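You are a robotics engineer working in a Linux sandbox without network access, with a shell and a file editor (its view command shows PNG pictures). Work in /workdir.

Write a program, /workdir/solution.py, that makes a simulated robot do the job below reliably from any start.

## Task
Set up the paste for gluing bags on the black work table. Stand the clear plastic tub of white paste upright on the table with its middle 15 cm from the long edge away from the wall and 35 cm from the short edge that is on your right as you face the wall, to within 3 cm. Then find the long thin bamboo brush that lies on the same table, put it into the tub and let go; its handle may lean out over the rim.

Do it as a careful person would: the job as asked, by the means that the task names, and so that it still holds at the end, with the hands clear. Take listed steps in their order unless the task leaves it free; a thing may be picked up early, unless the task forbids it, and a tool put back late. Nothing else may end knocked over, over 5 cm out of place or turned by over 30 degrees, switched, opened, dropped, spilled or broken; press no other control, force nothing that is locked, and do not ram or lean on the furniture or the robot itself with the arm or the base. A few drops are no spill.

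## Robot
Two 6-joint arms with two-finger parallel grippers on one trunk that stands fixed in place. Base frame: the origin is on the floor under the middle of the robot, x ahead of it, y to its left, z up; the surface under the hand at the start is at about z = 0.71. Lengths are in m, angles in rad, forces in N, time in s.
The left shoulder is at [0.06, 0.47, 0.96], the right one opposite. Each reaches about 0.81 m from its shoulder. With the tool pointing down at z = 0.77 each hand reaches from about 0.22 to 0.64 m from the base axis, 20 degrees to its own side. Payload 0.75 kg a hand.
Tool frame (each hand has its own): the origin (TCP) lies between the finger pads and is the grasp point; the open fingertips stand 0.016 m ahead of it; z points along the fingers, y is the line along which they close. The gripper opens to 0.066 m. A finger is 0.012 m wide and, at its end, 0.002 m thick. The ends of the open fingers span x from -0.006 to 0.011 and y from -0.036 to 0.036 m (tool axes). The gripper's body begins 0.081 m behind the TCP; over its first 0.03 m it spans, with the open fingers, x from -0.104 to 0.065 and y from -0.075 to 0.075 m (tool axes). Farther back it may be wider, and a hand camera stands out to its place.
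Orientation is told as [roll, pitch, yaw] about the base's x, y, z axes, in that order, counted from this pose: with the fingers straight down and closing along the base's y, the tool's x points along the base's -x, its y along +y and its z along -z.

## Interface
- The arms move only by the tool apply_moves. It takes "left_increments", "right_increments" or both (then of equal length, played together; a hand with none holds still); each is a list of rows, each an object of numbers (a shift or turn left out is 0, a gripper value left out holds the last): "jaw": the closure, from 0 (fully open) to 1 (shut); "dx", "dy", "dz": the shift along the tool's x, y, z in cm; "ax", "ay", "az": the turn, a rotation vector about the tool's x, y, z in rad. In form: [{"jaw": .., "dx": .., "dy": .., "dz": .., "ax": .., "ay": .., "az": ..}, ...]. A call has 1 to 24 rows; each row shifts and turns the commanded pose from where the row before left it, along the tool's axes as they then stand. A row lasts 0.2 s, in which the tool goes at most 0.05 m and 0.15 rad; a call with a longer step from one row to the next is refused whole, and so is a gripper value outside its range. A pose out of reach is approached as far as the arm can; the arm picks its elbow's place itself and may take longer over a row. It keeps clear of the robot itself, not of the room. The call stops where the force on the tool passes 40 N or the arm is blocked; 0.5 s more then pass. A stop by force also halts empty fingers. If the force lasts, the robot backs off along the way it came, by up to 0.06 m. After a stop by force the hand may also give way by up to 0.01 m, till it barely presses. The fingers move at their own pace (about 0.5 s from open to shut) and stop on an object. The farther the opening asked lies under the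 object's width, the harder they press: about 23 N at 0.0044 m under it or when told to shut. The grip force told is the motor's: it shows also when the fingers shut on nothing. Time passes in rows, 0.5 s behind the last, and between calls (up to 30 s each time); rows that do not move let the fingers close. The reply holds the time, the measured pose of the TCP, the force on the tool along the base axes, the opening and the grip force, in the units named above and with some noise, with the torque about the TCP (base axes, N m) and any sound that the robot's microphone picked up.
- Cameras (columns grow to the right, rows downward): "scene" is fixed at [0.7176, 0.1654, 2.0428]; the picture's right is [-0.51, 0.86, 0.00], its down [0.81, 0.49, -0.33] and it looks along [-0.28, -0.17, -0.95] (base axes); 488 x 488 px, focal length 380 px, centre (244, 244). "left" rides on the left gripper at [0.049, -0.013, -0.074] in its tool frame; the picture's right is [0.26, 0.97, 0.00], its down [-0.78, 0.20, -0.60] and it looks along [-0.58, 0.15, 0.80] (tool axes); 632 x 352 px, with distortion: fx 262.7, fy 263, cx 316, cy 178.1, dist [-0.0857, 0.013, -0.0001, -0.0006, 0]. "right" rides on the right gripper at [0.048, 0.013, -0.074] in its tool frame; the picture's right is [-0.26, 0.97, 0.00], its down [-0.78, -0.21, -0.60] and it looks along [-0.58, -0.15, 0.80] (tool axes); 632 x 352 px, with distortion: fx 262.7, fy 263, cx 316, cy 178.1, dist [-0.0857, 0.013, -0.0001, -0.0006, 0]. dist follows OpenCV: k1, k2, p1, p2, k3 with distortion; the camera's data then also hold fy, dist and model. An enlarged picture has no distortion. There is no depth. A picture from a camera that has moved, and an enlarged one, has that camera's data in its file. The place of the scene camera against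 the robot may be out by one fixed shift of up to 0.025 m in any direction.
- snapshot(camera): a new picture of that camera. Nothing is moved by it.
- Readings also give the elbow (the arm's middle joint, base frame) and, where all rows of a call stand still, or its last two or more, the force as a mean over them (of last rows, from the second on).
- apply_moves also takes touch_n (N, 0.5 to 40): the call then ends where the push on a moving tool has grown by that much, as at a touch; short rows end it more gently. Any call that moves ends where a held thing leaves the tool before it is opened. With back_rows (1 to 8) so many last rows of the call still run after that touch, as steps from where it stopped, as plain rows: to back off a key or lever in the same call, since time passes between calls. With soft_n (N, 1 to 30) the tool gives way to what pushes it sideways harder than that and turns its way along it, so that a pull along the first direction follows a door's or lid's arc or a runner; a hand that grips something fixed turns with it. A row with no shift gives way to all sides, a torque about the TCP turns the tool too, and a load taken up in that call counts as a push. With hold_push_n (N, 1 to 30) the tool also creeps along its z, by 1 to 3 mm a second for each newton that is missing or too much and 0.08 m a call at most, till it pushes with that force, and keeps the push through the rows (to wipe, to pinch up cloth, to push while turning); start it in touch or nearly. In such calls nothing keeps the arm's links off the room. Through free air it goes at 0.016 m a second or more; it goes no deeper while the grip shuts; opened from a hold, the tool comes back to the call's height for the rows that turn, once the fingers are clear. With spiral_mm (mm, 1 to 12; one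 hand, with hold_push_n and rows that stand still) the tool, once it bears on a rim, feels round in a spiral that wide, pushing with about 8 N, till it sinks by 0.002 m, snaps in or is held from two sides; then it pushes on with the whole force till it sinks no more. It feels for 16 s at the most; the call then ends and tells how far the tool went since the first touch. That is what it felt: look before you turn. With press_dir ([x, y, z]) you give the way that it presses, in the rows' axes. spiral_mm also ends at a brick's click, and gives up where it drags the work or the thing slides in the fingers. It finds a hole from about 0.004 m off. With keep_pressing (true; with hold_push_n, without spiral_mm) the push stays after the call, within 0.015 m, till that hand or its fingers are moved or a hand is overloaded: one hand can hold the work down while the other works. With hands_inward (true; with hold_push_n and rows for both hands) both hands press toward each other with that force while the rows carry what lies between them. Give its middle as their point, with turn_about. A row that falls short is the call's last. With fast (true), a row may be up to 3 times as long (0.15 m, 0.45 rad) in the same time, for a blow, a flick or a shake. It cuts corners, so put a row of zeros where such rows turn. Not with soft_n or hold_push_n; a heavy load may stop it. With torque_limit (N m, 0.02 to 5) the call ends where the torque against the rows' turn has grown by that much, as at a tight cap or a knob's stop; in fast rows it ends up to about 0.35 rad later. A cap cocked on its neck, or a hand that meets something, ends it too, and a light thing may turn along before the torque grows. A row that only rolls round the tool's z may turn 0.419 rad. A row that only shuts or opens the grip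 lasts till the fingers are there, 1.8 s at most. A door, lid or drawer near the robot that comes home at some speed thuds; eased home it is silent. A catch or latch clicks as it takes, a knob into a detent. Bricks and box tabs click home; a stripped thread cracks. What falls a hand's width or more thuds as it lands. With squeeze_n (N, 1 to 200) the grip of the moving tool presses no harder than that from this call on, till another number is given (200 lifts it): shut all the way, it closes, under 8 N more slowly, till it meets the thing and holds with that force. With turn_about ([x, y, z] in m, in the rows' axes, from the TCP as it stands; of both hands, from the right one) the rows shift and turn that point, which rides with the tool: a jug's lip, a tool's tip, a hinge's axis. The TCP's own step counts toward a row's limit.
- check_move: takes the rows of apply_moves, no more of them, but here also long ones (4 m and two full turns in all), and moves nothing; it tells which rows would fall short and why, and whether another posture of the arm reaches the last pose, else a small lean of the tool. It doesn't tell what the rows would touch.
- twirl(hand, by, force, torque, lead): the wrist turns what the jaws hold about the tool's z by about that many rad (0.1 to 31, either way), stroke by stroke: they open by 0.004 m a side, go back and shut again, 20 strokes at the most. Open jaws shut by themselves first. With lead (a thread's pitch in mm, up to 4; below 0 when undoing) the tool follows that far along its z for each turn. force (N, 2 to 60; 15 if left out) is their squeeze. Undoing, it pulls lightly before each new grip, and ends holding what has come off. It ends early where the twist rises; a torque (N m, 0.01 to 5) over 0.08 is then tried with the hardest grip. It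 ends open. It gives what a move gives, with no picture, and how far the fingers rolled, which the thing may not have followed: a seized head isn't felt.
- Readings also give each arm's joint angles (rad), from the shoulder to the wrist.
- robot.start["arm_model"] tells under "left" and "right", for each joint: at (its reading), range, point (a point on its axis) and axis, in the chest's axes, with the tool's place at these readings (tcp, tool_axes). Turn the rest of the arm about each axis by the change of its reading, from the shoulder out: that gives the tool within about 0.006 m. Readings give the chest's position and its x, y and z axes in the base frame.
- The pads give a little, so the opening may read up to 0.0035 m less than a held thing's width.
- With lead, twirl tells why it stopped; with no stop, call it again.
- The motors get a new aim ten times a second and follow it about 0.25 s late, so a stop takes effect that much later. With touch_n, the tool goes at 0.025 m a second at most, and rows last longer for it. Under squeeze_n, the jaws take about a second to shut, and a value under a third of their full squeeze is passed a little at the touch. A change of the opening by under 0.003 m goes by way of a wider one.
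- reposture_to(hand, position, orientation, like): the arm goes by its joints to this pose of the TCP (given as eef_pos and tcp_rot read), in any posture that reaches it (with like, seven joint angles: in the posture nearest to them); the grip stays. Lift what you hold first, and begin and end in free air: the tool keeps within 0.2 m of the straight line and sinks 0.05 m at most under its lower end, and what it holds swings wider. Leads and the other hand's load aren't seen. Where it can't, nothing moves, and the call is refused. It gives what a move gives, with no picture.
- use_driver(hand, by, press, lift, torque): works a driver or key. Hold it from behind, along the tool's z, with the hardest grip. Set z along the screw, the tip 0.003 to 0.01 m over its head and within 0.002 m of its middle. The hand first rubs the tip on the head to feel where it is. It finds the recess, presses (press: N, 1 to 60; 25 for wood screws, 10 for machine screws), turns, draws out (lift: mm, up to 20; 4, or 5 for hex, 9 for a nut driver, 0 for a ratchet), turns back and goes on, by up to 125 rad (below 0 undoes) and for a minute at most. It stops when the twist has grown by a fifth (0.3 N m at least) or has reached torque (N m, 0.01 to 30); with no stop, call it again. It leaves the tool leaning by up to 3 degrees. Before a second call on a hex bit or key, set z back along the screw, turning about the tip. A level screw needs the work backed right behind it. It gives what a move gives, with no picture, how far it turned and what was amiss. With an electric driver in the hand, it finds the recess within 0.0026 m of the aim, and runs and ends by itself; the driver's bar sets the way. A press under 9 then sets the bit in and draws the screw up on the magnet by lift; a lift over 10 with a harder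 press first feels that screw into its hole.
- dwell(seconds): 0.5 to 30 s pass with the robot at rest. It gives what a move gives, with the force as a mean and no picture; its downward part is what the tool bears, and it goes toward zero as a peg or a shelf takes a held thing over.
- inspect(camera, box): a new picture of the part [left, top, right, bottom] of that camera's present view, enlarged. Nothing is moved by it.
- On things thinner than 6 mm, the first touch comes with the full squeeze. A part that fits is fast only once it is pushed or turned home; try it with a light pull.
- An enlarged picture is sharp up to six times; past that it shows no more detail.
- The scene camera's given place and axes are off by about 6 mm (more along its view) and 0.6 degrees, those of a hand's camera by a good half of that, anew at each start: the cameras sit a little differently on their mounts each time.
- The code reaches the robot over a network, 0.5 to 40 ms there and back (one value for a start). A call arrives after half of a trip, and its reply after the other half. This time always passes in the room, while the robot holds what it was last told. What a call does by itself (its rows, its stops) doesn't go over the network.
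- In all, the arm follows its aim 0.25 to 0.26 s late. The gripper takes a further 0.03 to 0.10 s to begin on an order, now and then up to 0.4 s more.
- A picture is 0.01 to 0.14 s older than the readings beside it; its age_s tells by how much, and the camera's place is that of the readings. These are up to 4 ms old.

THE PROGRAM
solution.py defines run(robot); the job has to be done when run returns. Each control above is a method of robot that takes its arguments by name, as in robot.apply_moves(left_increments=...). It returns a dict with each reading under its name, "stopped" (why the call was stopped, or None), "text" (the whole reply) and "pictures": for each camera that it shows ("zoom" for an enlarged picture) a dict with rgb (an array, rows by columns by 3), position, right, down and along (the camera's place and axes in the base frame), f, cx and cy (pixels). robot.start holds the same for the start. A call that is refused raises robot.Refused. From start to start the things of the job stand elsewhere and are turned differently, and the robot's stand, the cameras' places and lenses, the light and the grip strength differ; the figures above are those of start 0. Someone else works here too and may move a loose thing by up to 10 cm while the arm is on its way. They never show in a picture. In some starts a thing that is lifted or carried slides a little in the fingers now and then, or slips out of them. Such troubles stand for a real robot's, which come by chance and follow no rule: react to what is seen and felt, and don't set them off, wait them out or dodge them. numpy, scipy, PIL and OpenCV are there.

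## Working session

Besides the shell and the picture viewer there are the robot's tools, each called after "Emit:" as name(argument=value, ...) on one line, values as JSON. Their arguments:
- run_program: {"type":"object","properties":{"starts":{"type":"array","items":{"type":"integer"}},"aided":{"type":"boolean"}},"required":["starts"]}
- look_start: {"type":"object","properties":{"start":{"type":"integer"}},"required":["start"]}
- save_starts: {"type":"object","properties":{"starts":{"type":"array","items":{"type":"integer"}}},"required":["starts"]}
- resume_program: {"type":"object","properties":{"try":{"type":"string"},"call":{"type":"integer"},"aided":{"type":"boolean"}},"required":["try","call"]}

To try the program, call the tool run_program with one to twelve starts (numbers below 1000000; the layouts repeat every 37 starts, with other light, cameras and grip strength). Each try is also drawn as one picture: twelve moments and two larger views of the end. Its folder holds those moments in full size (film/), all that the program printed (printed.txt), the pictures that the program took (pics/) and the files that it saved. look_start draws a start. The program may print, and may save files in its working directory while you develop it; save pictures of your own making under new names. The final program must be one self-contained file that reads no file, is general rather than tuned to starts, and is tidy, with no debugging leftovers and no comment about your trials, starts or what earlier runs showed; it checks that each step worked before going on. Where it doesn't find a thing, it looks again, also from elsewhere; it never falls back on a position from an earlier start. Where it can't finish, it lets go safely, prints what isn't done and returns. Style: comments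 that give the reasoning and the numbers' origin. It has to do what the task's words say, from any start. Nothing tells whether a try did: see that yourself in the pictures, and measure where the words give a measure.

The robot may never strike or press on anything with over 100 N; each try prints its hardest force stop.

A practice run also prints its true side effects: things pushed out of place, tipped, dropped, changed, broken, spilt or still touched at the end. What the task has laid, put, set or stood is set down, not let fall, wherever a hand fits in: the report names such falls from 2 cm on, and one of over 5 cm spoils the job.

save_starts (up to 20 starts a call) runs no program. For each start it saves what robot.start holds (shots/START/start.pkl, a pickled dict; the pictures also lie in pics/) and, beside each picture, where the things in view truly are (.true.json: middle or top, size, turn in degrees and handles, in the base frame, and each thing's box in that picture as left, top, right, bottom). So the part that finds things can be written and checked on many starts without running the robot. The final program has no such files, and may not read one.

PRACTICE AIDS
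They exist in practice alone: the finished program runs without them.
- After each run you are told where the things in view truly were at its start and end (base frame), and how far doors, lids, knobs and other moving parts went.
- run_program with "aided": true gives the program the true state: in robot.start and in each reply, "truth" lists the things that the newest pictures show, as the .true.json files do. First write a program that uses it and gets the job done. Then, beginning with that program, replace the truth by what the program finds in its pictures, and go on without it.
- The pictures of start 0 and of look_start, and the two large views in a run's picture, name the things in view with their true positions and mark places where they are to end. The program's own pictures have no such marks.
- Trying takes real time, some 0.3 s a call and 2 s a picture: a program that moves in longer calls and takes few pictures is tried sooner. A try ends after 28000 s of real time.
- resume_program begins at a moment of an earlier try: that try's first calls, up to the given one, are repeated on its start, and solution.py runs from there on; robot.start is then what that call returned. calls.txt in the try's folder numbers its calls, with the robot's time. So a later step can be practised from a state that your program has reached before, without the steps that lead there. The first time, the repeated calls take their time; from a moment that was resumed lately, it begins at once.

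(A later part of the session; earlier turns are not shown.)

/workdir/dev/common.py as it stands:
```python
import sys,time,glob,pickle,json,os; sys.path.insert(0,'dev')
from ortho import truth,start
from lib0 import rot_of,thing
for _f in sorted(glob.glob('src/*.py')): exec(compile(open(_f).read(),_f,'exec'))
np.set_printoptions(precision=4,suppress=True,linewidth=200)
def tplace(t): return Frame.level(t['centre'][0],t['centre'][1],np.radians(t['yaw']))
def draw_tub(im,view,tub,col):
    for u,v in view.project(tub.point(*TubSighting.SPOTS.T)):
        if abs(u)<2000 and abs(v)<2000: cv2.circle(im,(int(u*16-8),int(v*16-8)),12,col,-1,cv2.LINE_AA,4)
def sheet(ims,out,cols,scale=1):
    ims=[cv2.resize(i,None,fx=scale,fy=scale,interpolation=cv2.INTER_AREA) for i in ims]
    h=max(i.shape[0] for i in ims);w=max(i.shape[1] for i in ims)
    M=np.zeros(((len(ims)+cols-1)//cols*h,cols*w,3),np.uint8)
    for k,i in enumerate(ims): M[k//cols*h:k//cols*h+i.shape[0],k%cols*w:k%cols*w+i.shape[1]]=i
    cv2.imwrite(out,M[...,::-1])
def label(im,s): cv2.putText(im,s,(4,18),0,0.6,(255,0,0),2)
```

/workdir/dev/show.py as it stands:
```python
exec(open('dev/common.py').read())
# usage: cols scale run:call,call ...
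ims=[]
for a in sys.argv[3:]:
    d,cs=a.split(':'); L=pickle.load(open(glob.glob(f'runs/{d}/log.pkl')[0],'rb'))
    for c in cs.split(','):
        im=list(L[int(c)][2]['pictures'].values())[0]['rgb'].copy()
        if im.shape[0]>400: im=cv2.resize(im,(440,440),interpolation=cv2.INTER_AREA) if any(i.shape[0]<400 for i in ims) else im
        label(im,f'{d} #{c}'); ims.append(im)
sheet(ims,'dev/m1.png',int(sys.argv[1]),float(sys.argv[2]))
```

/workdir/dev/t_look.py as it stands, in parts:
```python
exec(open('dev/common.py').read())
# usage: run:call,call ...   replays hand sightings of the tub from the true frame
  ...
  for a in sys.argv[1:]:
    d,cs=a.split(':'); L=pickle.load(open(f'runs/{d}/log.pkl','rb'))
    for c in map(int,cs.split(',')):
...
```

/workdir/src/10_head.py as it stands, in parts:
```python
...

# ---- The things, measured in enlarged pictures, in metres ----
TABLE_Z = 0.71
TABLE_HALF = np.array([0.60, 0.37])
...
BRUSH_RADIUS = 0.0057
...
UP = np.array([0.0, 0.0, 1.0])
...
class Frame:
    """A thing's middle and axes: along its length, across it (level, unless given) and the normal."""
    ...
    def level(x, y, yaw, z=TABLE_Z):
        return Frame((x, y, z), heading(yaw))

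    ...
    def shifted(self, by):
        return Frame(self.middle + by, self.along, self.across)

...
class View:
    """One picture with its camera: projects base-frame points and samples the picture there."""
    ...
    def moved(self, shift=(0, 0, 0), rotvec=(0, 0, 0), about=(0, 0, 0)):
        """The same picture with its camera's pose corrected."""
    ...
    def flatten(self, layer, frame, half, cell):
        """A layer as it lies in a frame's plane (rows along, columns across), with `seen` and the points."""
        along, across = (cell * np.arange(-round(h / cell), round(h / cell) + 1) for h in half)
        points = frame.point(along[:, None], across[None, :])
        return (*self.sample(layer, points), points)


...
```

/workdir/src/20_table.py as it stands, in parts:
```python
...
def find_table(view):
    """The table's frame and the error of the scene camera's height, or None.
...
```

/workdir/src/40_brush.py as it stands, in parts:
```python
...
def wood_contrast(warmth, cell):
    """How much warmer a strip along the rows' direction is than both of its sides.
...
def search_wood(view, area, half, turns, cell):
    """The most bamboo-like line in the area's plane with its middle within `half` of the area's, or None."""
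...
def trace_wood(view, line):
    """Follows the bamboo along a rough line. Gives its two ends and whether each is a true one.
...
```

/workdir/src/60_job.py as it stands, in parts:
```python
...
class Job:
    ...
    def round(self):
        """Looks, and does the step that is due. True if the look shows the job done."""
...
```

```bash
cd /workdir && python3 dev/t_look.py 008_start3:46,72 008_start5:14,58,84 008_start10:14,57 008_start6:45 008_start8:59
```

```text
008_start3 46 [-6. -4. -1.] 0.1 [-0.6  1.1] 5 False [0, 2, 0, 3, 5, 0, 0, 0, 0]
008_start3 72 [-3. -5. -1.] -1.3 [-1.1  1.1] 10 False [2, 6, 0, 8, 10, 0, 0, 0, 0]
008_start5 14 [28.  3.  2.] -2.1 [-2.9  3.4] 40 True [36, 38, 36, 35, 27, 35, 39, 40, 39]
008_start5 58 [-20.   0.   0.] 0.0 [0. 0.] 2 False [0, 0, 0, 2, 0, 0, 0, 1, 0]
008_start5 84 [-20.   0.   0.] 0.0 [0. 0.] 2 False [0, 0, 0, 2, 0, 0, 0, 0, 0]
008_start10 14 [10. 12. -1.] 2.3 [ 1.  -2.4] 51 True [47, 45, 44, 51, 44, 43, 45, 51, 49, 49]
008_start10 57 [0. 0. 0.] 0.0 [0. 0.] 0 False [0, 0, 0, 0, 0, 0, 0, 0, 0]
008_start6 45 [ 1.  3. -5.] 3.2 [-0.4  1.8] 30 False [30, 29, 30, 22, 23, 29, 29, 30, 30]
008_start8 59 [ 2. -4. -3.] 4.0 [ 0.7 -0.3] 24 False [24, 23, 23, 24, 22, 24, 23, 23, 24]
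```

View /workdir/dev/m1.png

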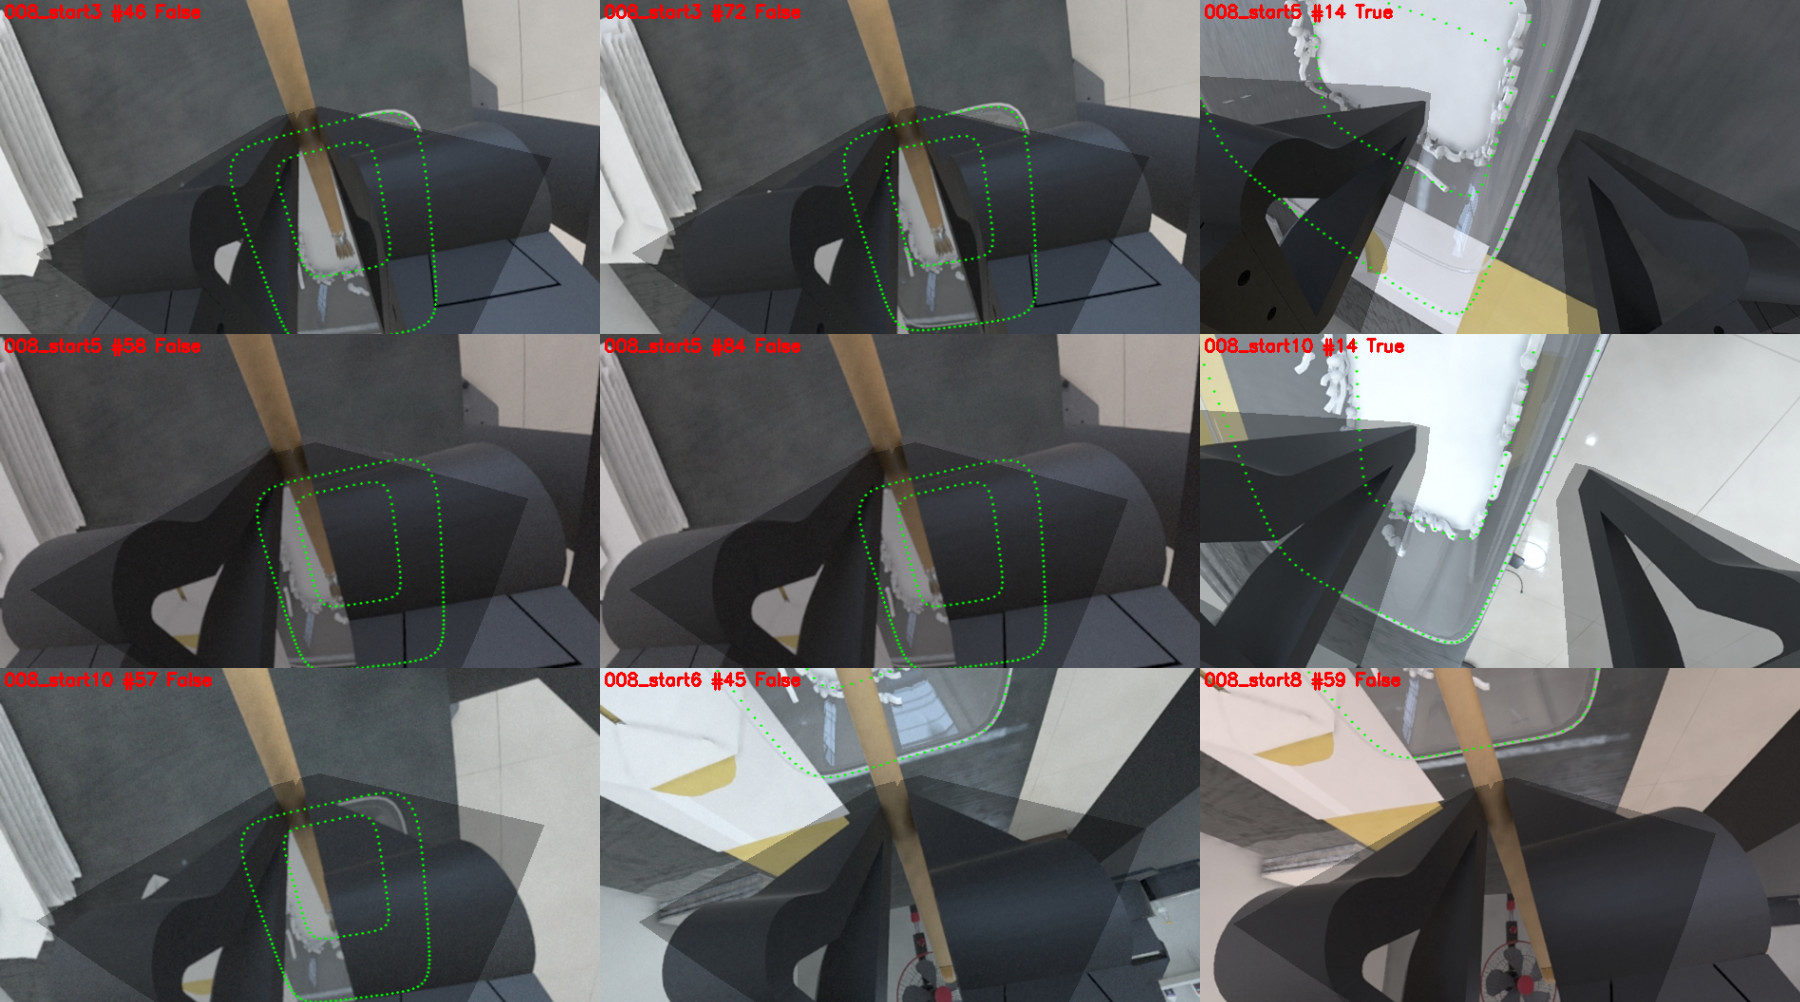

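```bash
cd /workdir && for s in 0 2 4 7 9 12 6 8; do echo "== $s"; grep -A1 "snaps \(left\|right\)" runs/008_start$s/trace.txt | grep -v '^--' | paste - - | cut -c1-220 | sed 's/| [BT].*z0\.[0-9]*//' | tail -3; done; cut -c1-200 runs/008_start1/trace.txt | sed -n 1,100p | grep -v "apply" 
```

```text
== 0
#44 snaps right	    see_tub [ -0. -12.  -5.] yaw 1.6 tilt [-0.6  5.8] at [ 0.3746 -0.1433  0.7047]
#47 snaps right	    see_tub [0. 2. 0.] yaw 1.3 tilt [-2.9  7. ] at [ 0.3765 -0.1435  0.7052]
#50 snaps right	    see_tub [ 1. -1.  3.] yaw -4.1 tilt [-3.9  7.7] at [ 0.3757 -0.1447  0.7081]
== 2
#45 snaps right	    see_tub [-9. -8. -1.] yaw -0.0 tilt [0.7 2.6] at [ 0.3912 -0.1123  0.7093]
#48 snaps right	    see_tub [ 3.  4. -3.] yaw -0.9 tilt [ 0.4 -0.1] at [ 0.3951 -0.115   0.7058]
#51 snaps right	    see_tub [-7.  2.  6.] yaw 1.1 tilt [1.8 1.3] at [ 0.3972 -0.1079  0.7121]
== 4
#46 snaps right	    see_tub [ -3. -11.  -4.] yaw -0.5 tilt [0.6 5.1] at [ 0.3822 -0.0983  0.7061]
#49 snaps right	    see_tub [-1.  4.  0.] yaw 3.5 tilt [0.8 4.9] at [ 0.3865 -0.0971  0.7062]
#52 snaps right	    see_tub [-6. -3.  0.] yaw -2.7 tilt [1.  7.3] at [ 0.3828 -0.0917  0.7065]
== 7
#47 snaps right	    see_tub [ 6. -9.  4.] yaw 2.3 tilt [-0.8  2.7] at [ 0.3857 -0.1597  0.7136]
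#50 snaps right	    see_tub [-2.  4. -6.] yaw -0.2 tilt [0.1 1.3] at [ 0.3893 -0.1581  0.7081]
#53 snaps right	    see_tub [-3.  2.  6.] yaw 0.5 tilt [1.  3.2] at [ 0.3909 -0.1547  0.7144]
== 9
#44 snaps right	    see_tub [ -4. -13.  -4.] yaw 1.0 tilt [2.3 3.9] at [ 0.4357 -0.151   0.7055]
#47 snaps right 	    see_tub [6. 9. 4.] yaw -0.4 tilt [2.6 2.1] at [ 0.4443 -0.1574  0.7095]
#50 snaps right	    see_tub [-2. -3. -2.] yaw -1.1 tilt [0.5 3.5] at [ 0.4413 -0.1558  0.7077]
== 12
#44 snaps right	    see_tub [-17.   0.  -3.] yaw 1.1 tilt [ 4.3 -0.5] at [ 0.3945 -0.0748  0.7075]
#47 snaps right	    see_tub [17. -7. -4.] yaw -1.3 tilt [1.7 2.4] at [ 0.3873 -0.0916  0.7037]
#50 snaps right 	    see_tub [4. 4. 8.] yaw 0.2 tilt [1.2 3.3] at [ 0.391  -0.0959  0.7115]
== 6
#71 snaps right 	    see_tub [-24.  -3.  -0.] yaw 3.2 tilt [ 4.4 -0.4] at [ 0.3952 -0.069   0.7096]
#74 snaps right	    see_tub [16.  1. -4.] yaw -1.1 tilt [2.2 0.7] at [ 0.3963 -0.0852  0.7057]
#77 snaps right	    see_tub [-1. -2.  6.] yaw -0.6 tilt [1.9 3.3] at [ 0.3945 -0.0845  0.712 ]
== 8
#86 snaps right	    see_tub [ 3. -8.  0.] yaw 2.8 tilt [1.  3.7] at [ 0.3812 -0.1024  0.7104]
#89 snaps right	    see_tub [ 4.  6. -4.] yaw -0.6 tilt [1.2 2.1] at [ 0.3873 -0.106   0.7061]
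#92 snaps right	    see_tub [-2.  2.  7.] yaw 0.4 tilt [1.2 3.8] at [ 0.389  -0.1037  0.7126]
#3 snaps scene
#4 snaps scene
#5 inspe
#6 inspe
    survey tub [0.4487 0.0704 0.71  ] -90 off [-121.   17.] brush (array([ 0.4222, -0.187 ,  0.7157]), -4, 0)
#7 check every row is in reach
#9 snaps left
    see_tub [-1. 16.  3.] yaw -0.8 tilt [ 0.4 -1.2] at [0.4642 0.0711 0.713 ]
#11 snaps left
    see_tub [-5.  1. -0.] yaw -0.9 tilt [0.7 0.4] at [0.4653 0.0765 0.7129]
#14 snaps left
    see_tub [-1.  1.  5.] yaw 0.3 tilt [-0.3  1.9] at [0.4666 0.0772 0.7177]
#28 snaps scene
#29 inspe
#30 inspe
    survey tub [ 0.4469 -0.0545  0.71  ] -90 off [ 4. -1.] brush (array([ 0.4377, -0.1863,  0.7157]), -4, 0)
#31 check every row is in reach
#33 snaps right
    see_tub [-14.  -3.   1.] yaw 1.0 tilt [3.7 1.2] at [ 0.4437 -0.0409  0.7115]
#35 snaps right
    see_tub [  7.  -1. -13.] yaw 1.7 tilt [5.4 3.2] at [ 0.4424 -0.0483  0.6981]
#38 snaps right
    see_tub [  4. -10.   9.] yaw 0.2 tilt [3.3 0.6] at [ 0.4328 -0.0529  0.7075]
#52 snaps scene
#53 inspe
#54 inspe
    survey tub [0.4466 0.0568 0.71  ] 89 off [-94.   2.] brush (array([ 0.4345, -0.1727,  0.7157]), -4, 0)
#55 check every row is in reach
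#57 snaps left
    see_tub [-13.  -3.   2.] yaw -0.8 tilt [ 0.6 -1.5] at [0.4495 0.0439 0.7125]
#59 snaps left
    see_tub [ 4. -0.  1.] yaw -1.4 tilt [0.3 0.5] at [0.4499 0.0478 0.7139]
#62 snaps left
    see_tub [ 2. -1.  0.] yaw 1.1 tilt [0.5 1.8] at [0.4508 0.0492 0.7142]
#76 snaps scene
#77 inspe
#78 inspe
#80 snaps left
    survey tub [ 0.4471 -0.053   0.71  ] -91 off [ 3. -0.] brush (array([ 0.4039, -0.192 ,  0.7157]), -6, 0)
#82 check every row is in reach
#84 snaps right
    see_brush [29. 20.  0.] yaw 4.8 tilt [0.2 1.6] at [ 0.4344 -0.1751  0.7157]
Looking again: a thing isn't where the scene camera showed it.
```

```bash
cd /workdir && cut -c1-210 runs/008_start10/trace.txt | sed -n 40,104p
```

```text
#32 apply t=39.8 l [0.3744, -0.0205, 0.7969] o=0.0023 F=[-7.4, 14.6, 3.5] | T [0.425, -0.063, 0.769] y-135 t1 z0.731
#33 apply t=40.9 l [0.3745, -0.0228, 0.7753] o=0.0023 F=[0.4, 0.0, 4.7] | T [0.425, -0.066, 0.747] y-135 t2 z0.708
#34 apply t=41.6 l [0.3746, -0.0232, 0.775] o=0.0023 F=[-2.6, 3.6, 7.1]
#35 apply t=42.3 l [0.3752, -0.0233, 0.7739] o=0.0023 F=[-3.6, 5.4, 9.8] | T [0.426, -0.067, 0.747] y-135 t3 z0.708
#36 apply t=43.0 l [0.3749, -0.023, 0.7736] o=0.0023 F=[-4.8, 6.3, 9.6] | T [0.426, -0.067, 0.748] y-135 t3 z0.708
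#37 apply t=43.9 l [0.3742, -0.0186, 0.7645] o=0.0504 F=[-1.7, 1.9, 5.4] | T [0.427, -0.068, 0.745] y-135 t0 z0.71
#38 apply t=45.6 l [0.3601, -0.0019, 0.8375] o=0.0504 F=[0.7, 0.0, -8.5]
#39 apply t=48.2 l [0.1215, 0.216, 1.0169] o=0.066 F=[3.9, -12.2, 3.5]
#40 snaps scene
#41 inspe
#42 inspe
    survey tub [ 0.4256 -0.0668  0.71  ] -135 off [-0. 11.] brush (array([ 0.313 , -0.1958,  0.7157]), 135, 0)
#43 check every row is in reach
#44 apply t=54.5 r [0.3875, -0.2728, 0.8399] o=0.066 F=[-11.0, -6.7, 2.7]
#45 snaps right
    see_brush [-2.  6.  0.] yaw 1.6 tilt [0.9 0.9] at [ 0.31   -0.2012  0.7157]
#46 apply t=56.7 r [0.308, -0.1949, 0.7784] o=0.034 F=[3.4, 1.1, 5.5]
#47 snaps right
    see_brush [ 3. -5.  0.] yaw 0.5 tilt [0.9 0.9] at [ 0.311  -0.1958  0.7157]
#48 apply t=58.2 r [0.3007, -0.1923, 0.7397] o=0.034 F=[-7.3, -9.0, 7.4]
#49 apply t=58.9 r [0.3035, -0.1897, 0.7375] o=0.034 F=[-8.7, -7.0, 6.8]
#50 snaps right
    see_brush [ 7. -2.  0.] yaw 0.1 tilt [0.9 0.9] at [ 0.3094 -0.1923  0.7157]
#51 apply t=61.5 r [0.304, -0.1886, 0.7297] o=0.034 F=[-7.8, -8.6, 7.7] push
#52 apply t=62.4 r [0.3046, -0.188, 0.7297] o=0.02 F=[-5.1, -6.1, 7.2]
#53 apply t=63.7 r [0.3045, -0.1877, 0.7266] o=0.02 F=[-4.2, -6.3, 6.2] push
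#54 apply t=64.6 r [0.3046, -0.1874, 0.7263] o=0.0085 F=[-8.6, -9.0, 7.1] | B [0.312, -0.194, 0.715] y134 t1 z0.709
#55 apply t=66.5 r [0.3008, -0.1901, 0.8416] o=0.0085 F=[-2.3, -1.1, -9.8] | B [0.306, -0.195, 0.831] y135 t1 z0.823
#56 apply t=69.8 r [0.3423, -0.1551, 0.8848] o=0.0085 F=[-13.0, -14.5, -1.5] | B [0.328, -0.164, 0.878] y46 t28 z0.813
#57 snaps right
#58 apply t=71.0 r [0.3414, -0.156, 0.9032] o=0.0085 F=[-1.0, -2.4, -7.9] | B [0.327, -0.165, 0.897] y46 t30 z0.827
#59 apply t=74.3 r [0.2566, -0.2727, 0.8528] o=0.0085 F=[10.1, 10.5, -4.7] | B [0.245, -0.266, 0.839] y-46 t3 z0.827
#60 apply t=76.0 r [0.2655, -0.2635, 0.7618] o=0.009 F=[2.9, -1.6, 20.5] | B [0.257, -0.258, 0.753] y-50 t18 z0.706
#61 apply t=77.3 r [0.2617, -0.2674, 0.754] o=0.0107 F=[2.7, 2.2, 5.7] | B [0.254, -0.263, 0.746] y-53 t15 z0.707
#62 apply t=78.7 r [0.2545, -0.2747, 0.7293] o=0.0088 F=[3.8, 3.0, 7.1] | B [0.245, -0.271, 0.718] y-47 t1 z0.71
#63 apply t=79.6 r [0.2534, -0.2753, 0.7282] o=0.0298 F=[-1.9, -2.8, 4.5] | B [0.245, -0.271, 0.715] y-47 t0 z0.709
Looking again: the tub isn't where it was.
#64 apply t=81.7 r [0.2434, -0.2728, 0.8489] o=0.0298 F=[-0.8, -0.2, -11.1]
#65 apply t=83.6 r [0.1219, -0.2218, 1.0077] o=0.0658 F=[1.1, 1.0, -9.1]
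#66 snaps scene
#67 inspe
#68 inspe
    survey tub [ 0.4227 -0.0721  0.71  ] -135 off [-0. 11.] brush (array([ 0.2429, -0.2751,  0.7157]), -46, 0)
#69 check right hand would fall short: row 1, 2, 3, 4 (row 1: the arm would meet the robot's body; short by 0.02 m and 0.087 rad; another posture of the arm rea
#70 check right hand would fall short: row 1, 2, 3, 4 (row 1: the arm would meet the robot's body; short by 0.02 m and 0.087 rad; another posture of the arm rea
#71 check right hand would fall short: row 1, 2, 3, 4 (row 1: the arm would meet the robot's body; short by 0.02 m and 0.087 rad; another posture of the arm rea
#72 check right hand would fall short: row 1, 2, 3, 4 (row 1: the arm would meet the robot's body; short by 0.02 m and 0.087 rad; another posture of the arm rea
#73 check right hand would fall short: row 1, 2, 3, 4 (row 1: the arm would meet the robot's body; short by 0.02 m and 0.087 rad; another posture of the arm rea
#74 check right hand would fall short: row 1, 2, 3, 4 (row 1: the arm would meet the robot's body; short by 0.02 m and 0.087 rad; another posture of the arm rea
#75 check right hand would fall short: row 1, 2, 3, 4 (row 1: the arm would meet the robot's body; short by 0.02 m and 0.087 rad; another posture of the arm rea
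#76 check right hand would fall short: row 1, 2, 3, 4 (row 1: the arm would meet the robot's body; short by 0.02 m and 0.087 rad; another posture of the arm rea
#77 check right hand would fall short: row 1, 2, 3, 4 (row 1: the arm would meet the robot's body; short by 0.02 m and 0.087 rad; another posture of the arm rea
#78 check right hand would fall short: row 1, 2, 3, 4 (row 1: the arm would meet the robot's body; short by 0.02 m and 0.087 rad; another posture of the arm rea
#79 check right hand would fall short: row 1, 2, 3, 4 (row 1: the arm would meet the robot's body; short by 0.02 m and 0.087 rad; another posture of the arm rea
#80 check right hand would fall short: row 1, 2, 3, 4 (row 1: the arm would meet the robot's body; short by 0.02 m and 0.087 rad; another posture of the arm rea
#81 check right hand would fall short: row 3 (row 3: the arm would meet the robot's body; short by 0.021 m and 0.035 rad; another posture of the arm reaches the
#82 check right hand would fall short: row 1, 2, 3, 4 (row 1: the arm would meet the robot's body; short by 0.02 m and 0.087 rad; another posture of the arm rea
#83 check right hand would fall short: row 1, 2, 3, 4 (row 1: the arm would meet the robot's body; short by 0.02 m and 0.087 rad; another posture of the arm rea
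#84 check right hand would fall short: row 1, 2, 3, 4 (row 1: the arm would meet the robot's body; short by 0.02 m and 0.087 rad; another posture of the arm rea
#85 check right hand would fall short: row 1, 2, 3, 4 (row 1: the arm would meet the robot's body; short by 0.02 m and 0.087 rad; another posture of the arm rea
#86 check right hand would fall short: row 1, 2, 3, 4 (row 1: the arm would meet the robot's body; short by 0.02 m and 0.087 rad; another posture of the arm rea
#87 check right hand would fall short: row 1, 2, 3, 4 (row 1: the arm would meet the robot's body; short by 0.02 m and 0.087 rad; another posture of the arm rea
#88 check right hand would fall short: row 3, 4 (row 3: the arm would meet the robot's body; short by 0.035 m and 0.035 rad; another posture of the arm reaches 
Looking again: no hand can reach the brush.
#89 snaps scene
```

```bash
cd /workdir && python3 dev/show.py 3 1.0 008_start1:30,54,78 008_start10:40,66,42 && cp dev/m1.png dev/m2.png && python3 dev/t_look.py 008_start0:44,47,50 008_start12:44,47,50 008_start7:47,50,53
```

```text
008_start0 44 [-10.   4.  -5.] 1.7 [-1.2  5.3] 54 True [48, 54, 45, 51, 54, 52, 52, 49, 45, 49]
008_start0 47 [ 6. 12. -6.] 3.7 [-0.1 -1. ] 25 False [23, 22, 24, 21, 21, 21, 22, 24, 25]
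008_start0 50 [ 2. 11.  2.] 0.8 [-1.2  1. ] 25 True [25, 20, 24, 25, 20, 24, 24, 21, 23]
008_start12 44 [ 3. 18. -3.] 1.6 [ 3.3 -1. ] 52 True [50, 50, 48, 51, 50, 49, 50, 45, 48, 52]
008_start12 47 [ 1.  1. -6.] 2.1 [-1.8  0.3] 36 True [34, 33, 35, 33, 23, 17, 36, 33, 32]
008_start12 50 [-1.  5.  1.] 0.9 [1.2 2.1] 28 True [24, 22, 24, 22, 25, 25, 22, 24, 28]
008_start7 47 [-5. -4.  3.] 2.0 [-0.7  3. ] 53 True [51, 53, 50, 53, 53, 50, 52, 53, 49, 51]
008_start7 50 [ 4. -0. -2.] 2.6 [ 0.9 -0.4] 34 True [32, 32, 32, 27, 21, 30, 32, 30, 34]
008_start7 53 [4. 1. 5.] 2.1 [1.1 1.4] 29 True [28, 27, 23, 27, 28, 23, 28, 26, 29]
```

View /workdir/dev/m2.png

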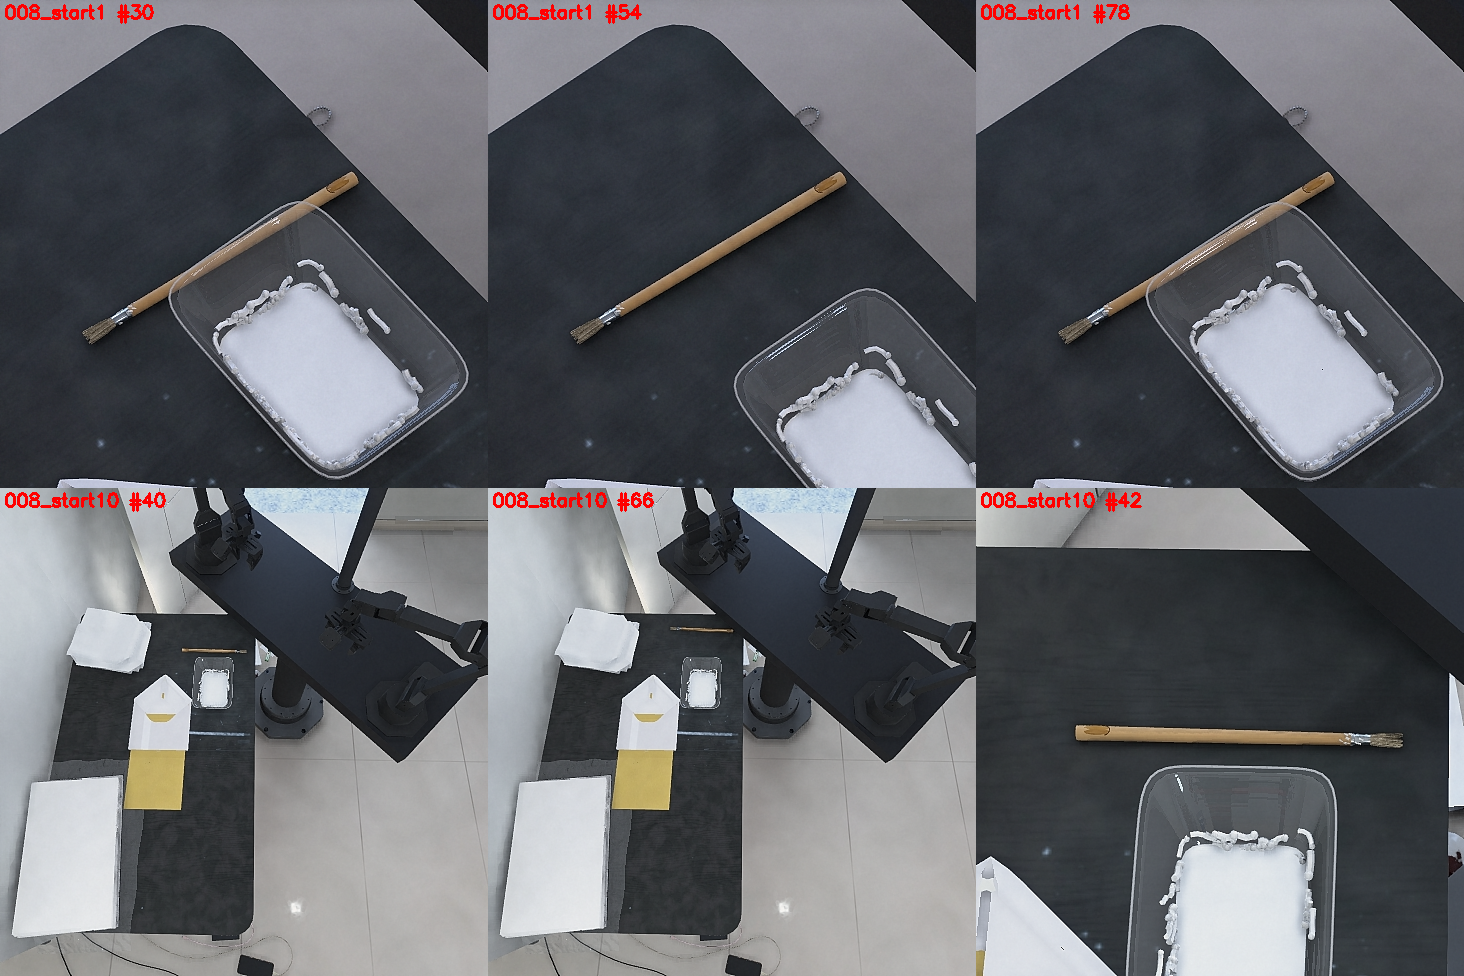

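View /workdir/dev/m1.png

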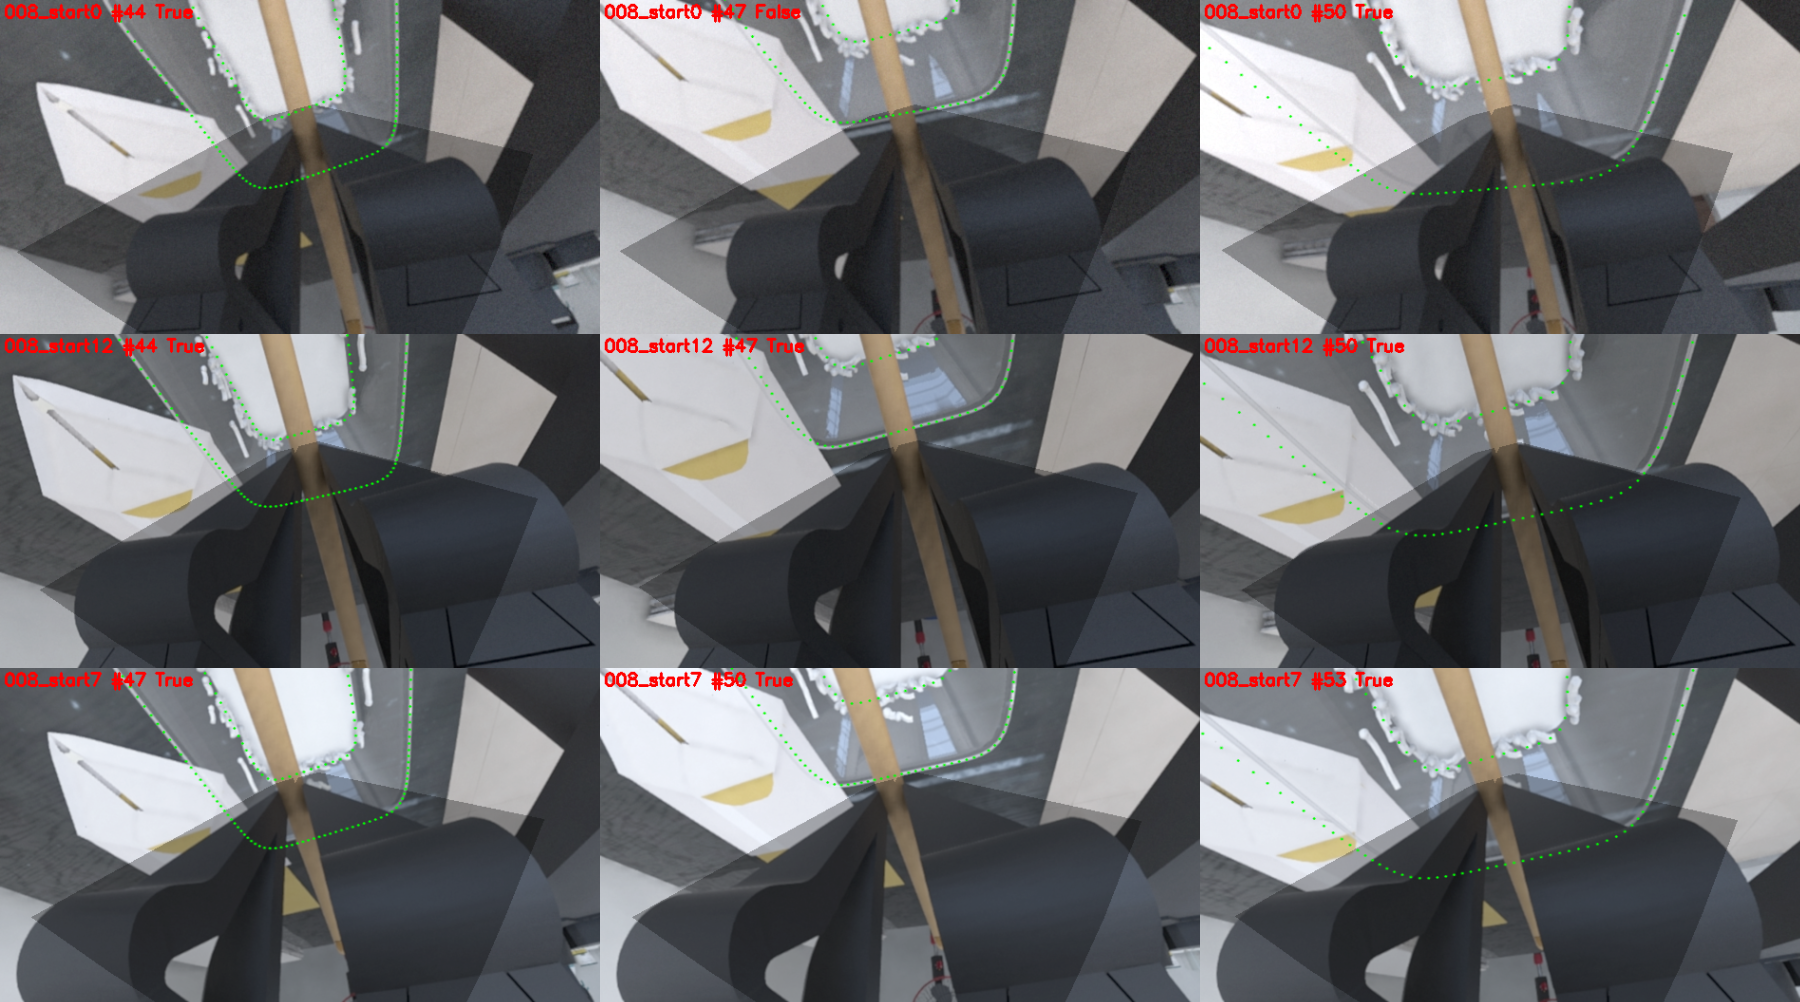

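```bash
cd /workdir && cat > dev/q.py <<'E'
exec(open('dev/common.py').read())
ims=[]
for d,c in (('008_start10',40),('008_start3',29),('008_start9',4)):
    L=pickle.load(open(f'runs/{d}/log.pkl','rb'))
    v=View(L[c][2]['pictures']['scene']); print(v.position)
    for z in (0.79,0.83):
        fr=Frame.level(0.1,0,0,z)
        im,seen,pts=v.flatten(v.rgb,fr,(0.3,0.75),0.002)
        im=(np.clip(im/255,0,1)**0.5*255).astype(np.uint8)
        for x in np.arange(-0.2,0.41,0.1):
            r=int(round((x-0.1+0.3)/0.002)); cv2.line(im,(0,r),(20,r),(255,0,0)); cv2.line(im,(360,r),(390,r),(255,0,0)); cv2.putText(im,f'{x:.1f}',(22,r+4),0,0.4,(255,0,0))
        label(im,f'{d} z{z}'); ims.append(im)
sheet(ims,'dev/m1.png',2,1.2)
L=pickle.load(open('runs/008_start1/log.pkl','rb'))
for c in (30,78):
    v=View(L[c][2]['pictures']['zoom']); sc=View(L[c-2][2]['pictures']['scene'])
    tb,dz=find_table(sc); v=v.moved(dz*UP); sc=sc.moved(dz*UP)
    line=search_wood(sc,tb.shifted(BRUSH_RADIUS*UP),TABLE_HALF+0.02,np.radians(np.arange(0,180,4)),0.004)
    tr=trace_wood(v,line); print(c,line.middle,tr, np.linalg.norm(tr[0][0]-tr[0][1]))
    w,seen,_=v.flatten(v.warmth,line,(0.14,0.02),0.001); print((wood_contrast(w,0.001)[:,14:-14].max(1)[::3]*100).astype(int))
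E
python3 dev/q.py; grep -n "^#4[345] " runs/008_start6/trace.txt | cut -c1-200; grep -n "survey" runs/008_start6/trace.txt
```

```text
[0.7377 0.4365 1.9702]
[0.7808 0.2925 2.0511]
[0.5085 0.3041 2.0608]
30 [ 0.4033 -0.1853  0.7157] (array([[ 0.2925, -0.1779,  0.7157],
       [ 0.512 , -0.1933,  0.7157]]), array([ True,  True])) 0.22000000000039005
[ 0  0  0  0  0  0  0  0 -4  8 50 60 63 76 81 82 82 76 73 58 57 57 57 56 51 34 38 39 38 37 37 36 37 38 37 34 31 35 37 38 37 37 37 36 35 35 36 35 36 36 35 35 34 36 36 36 36 35 34 34 33 31 32 31 36 38
 37 38 36 32 35 44 55 58 61 61 61 62 61 61 61 59 52 30  0 -2  0  0  3 28 31 32 32 32]
78 [ 0.4033 -0.1853  0.7157] (array([[ 0.2925, -0.1784,  0.7157],
       [ 0.4073, -0.1852,  0.7157]]), array([ True,  True])) 0.11500000000241822
[ 0  0  0  0  0  0  0  0 -4  8 51 61 65 78 82 82 82 76 72 59 56 56 59 54 49 31 37 40 40 38 37 36 37 37 36 30 29 30 31 34 37 37 37 36 33 31 30 28 27 26 25 22 23 24 24 25 25 24 24 25 30 34 33 32 37 37
 36 38 37 32 36 48 56 61 63 61 61 62 61 61 60 58 49 30  2 -1  0  1  3 30 32 32 32 32]
52:#43 apply t=55.2 r [0.3926, -0.0469, 0.8768] o=0.0083 F=[-14.3, -14.4, -0.2] | B [0.394, -0.035, 0.876] y-91 t27 z0.812
53:#44 apply t=56.1 r [0.3951, -0.0375, 0.8665] o=0.0083 F=[-13.7, -14.7, 0.1] | B [0.396, -0.026, 0.865] y-91 t25 z0.805
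54:#45 snaps right
7:    survey tub [0.3405 0.2122 0.71  ] -90 off [-321.  -54.] brush (array([ 0.5712, -0.2355,  0.7157]), 109, 0)
33:    survey tub [ 0.3873 -0.0949  0.71  ] -91 off [-1. -0.] brush (array([ 0.5619, -0.2224,  0.7157]), 109, 0)
67:    survey tub [ 0.3986 -0.0914  0.71  ] -91 off [-1. -0.] brush (array([ 0.4245, -0.3502,  0.7157]), 177, 0)
104:    survey tub [ 0.3977 -0.0934  0.71  ] -91 off [-1. -0.] brush (array([ 0.4017, -0.0525,  0.7617]), -91, -21)
```

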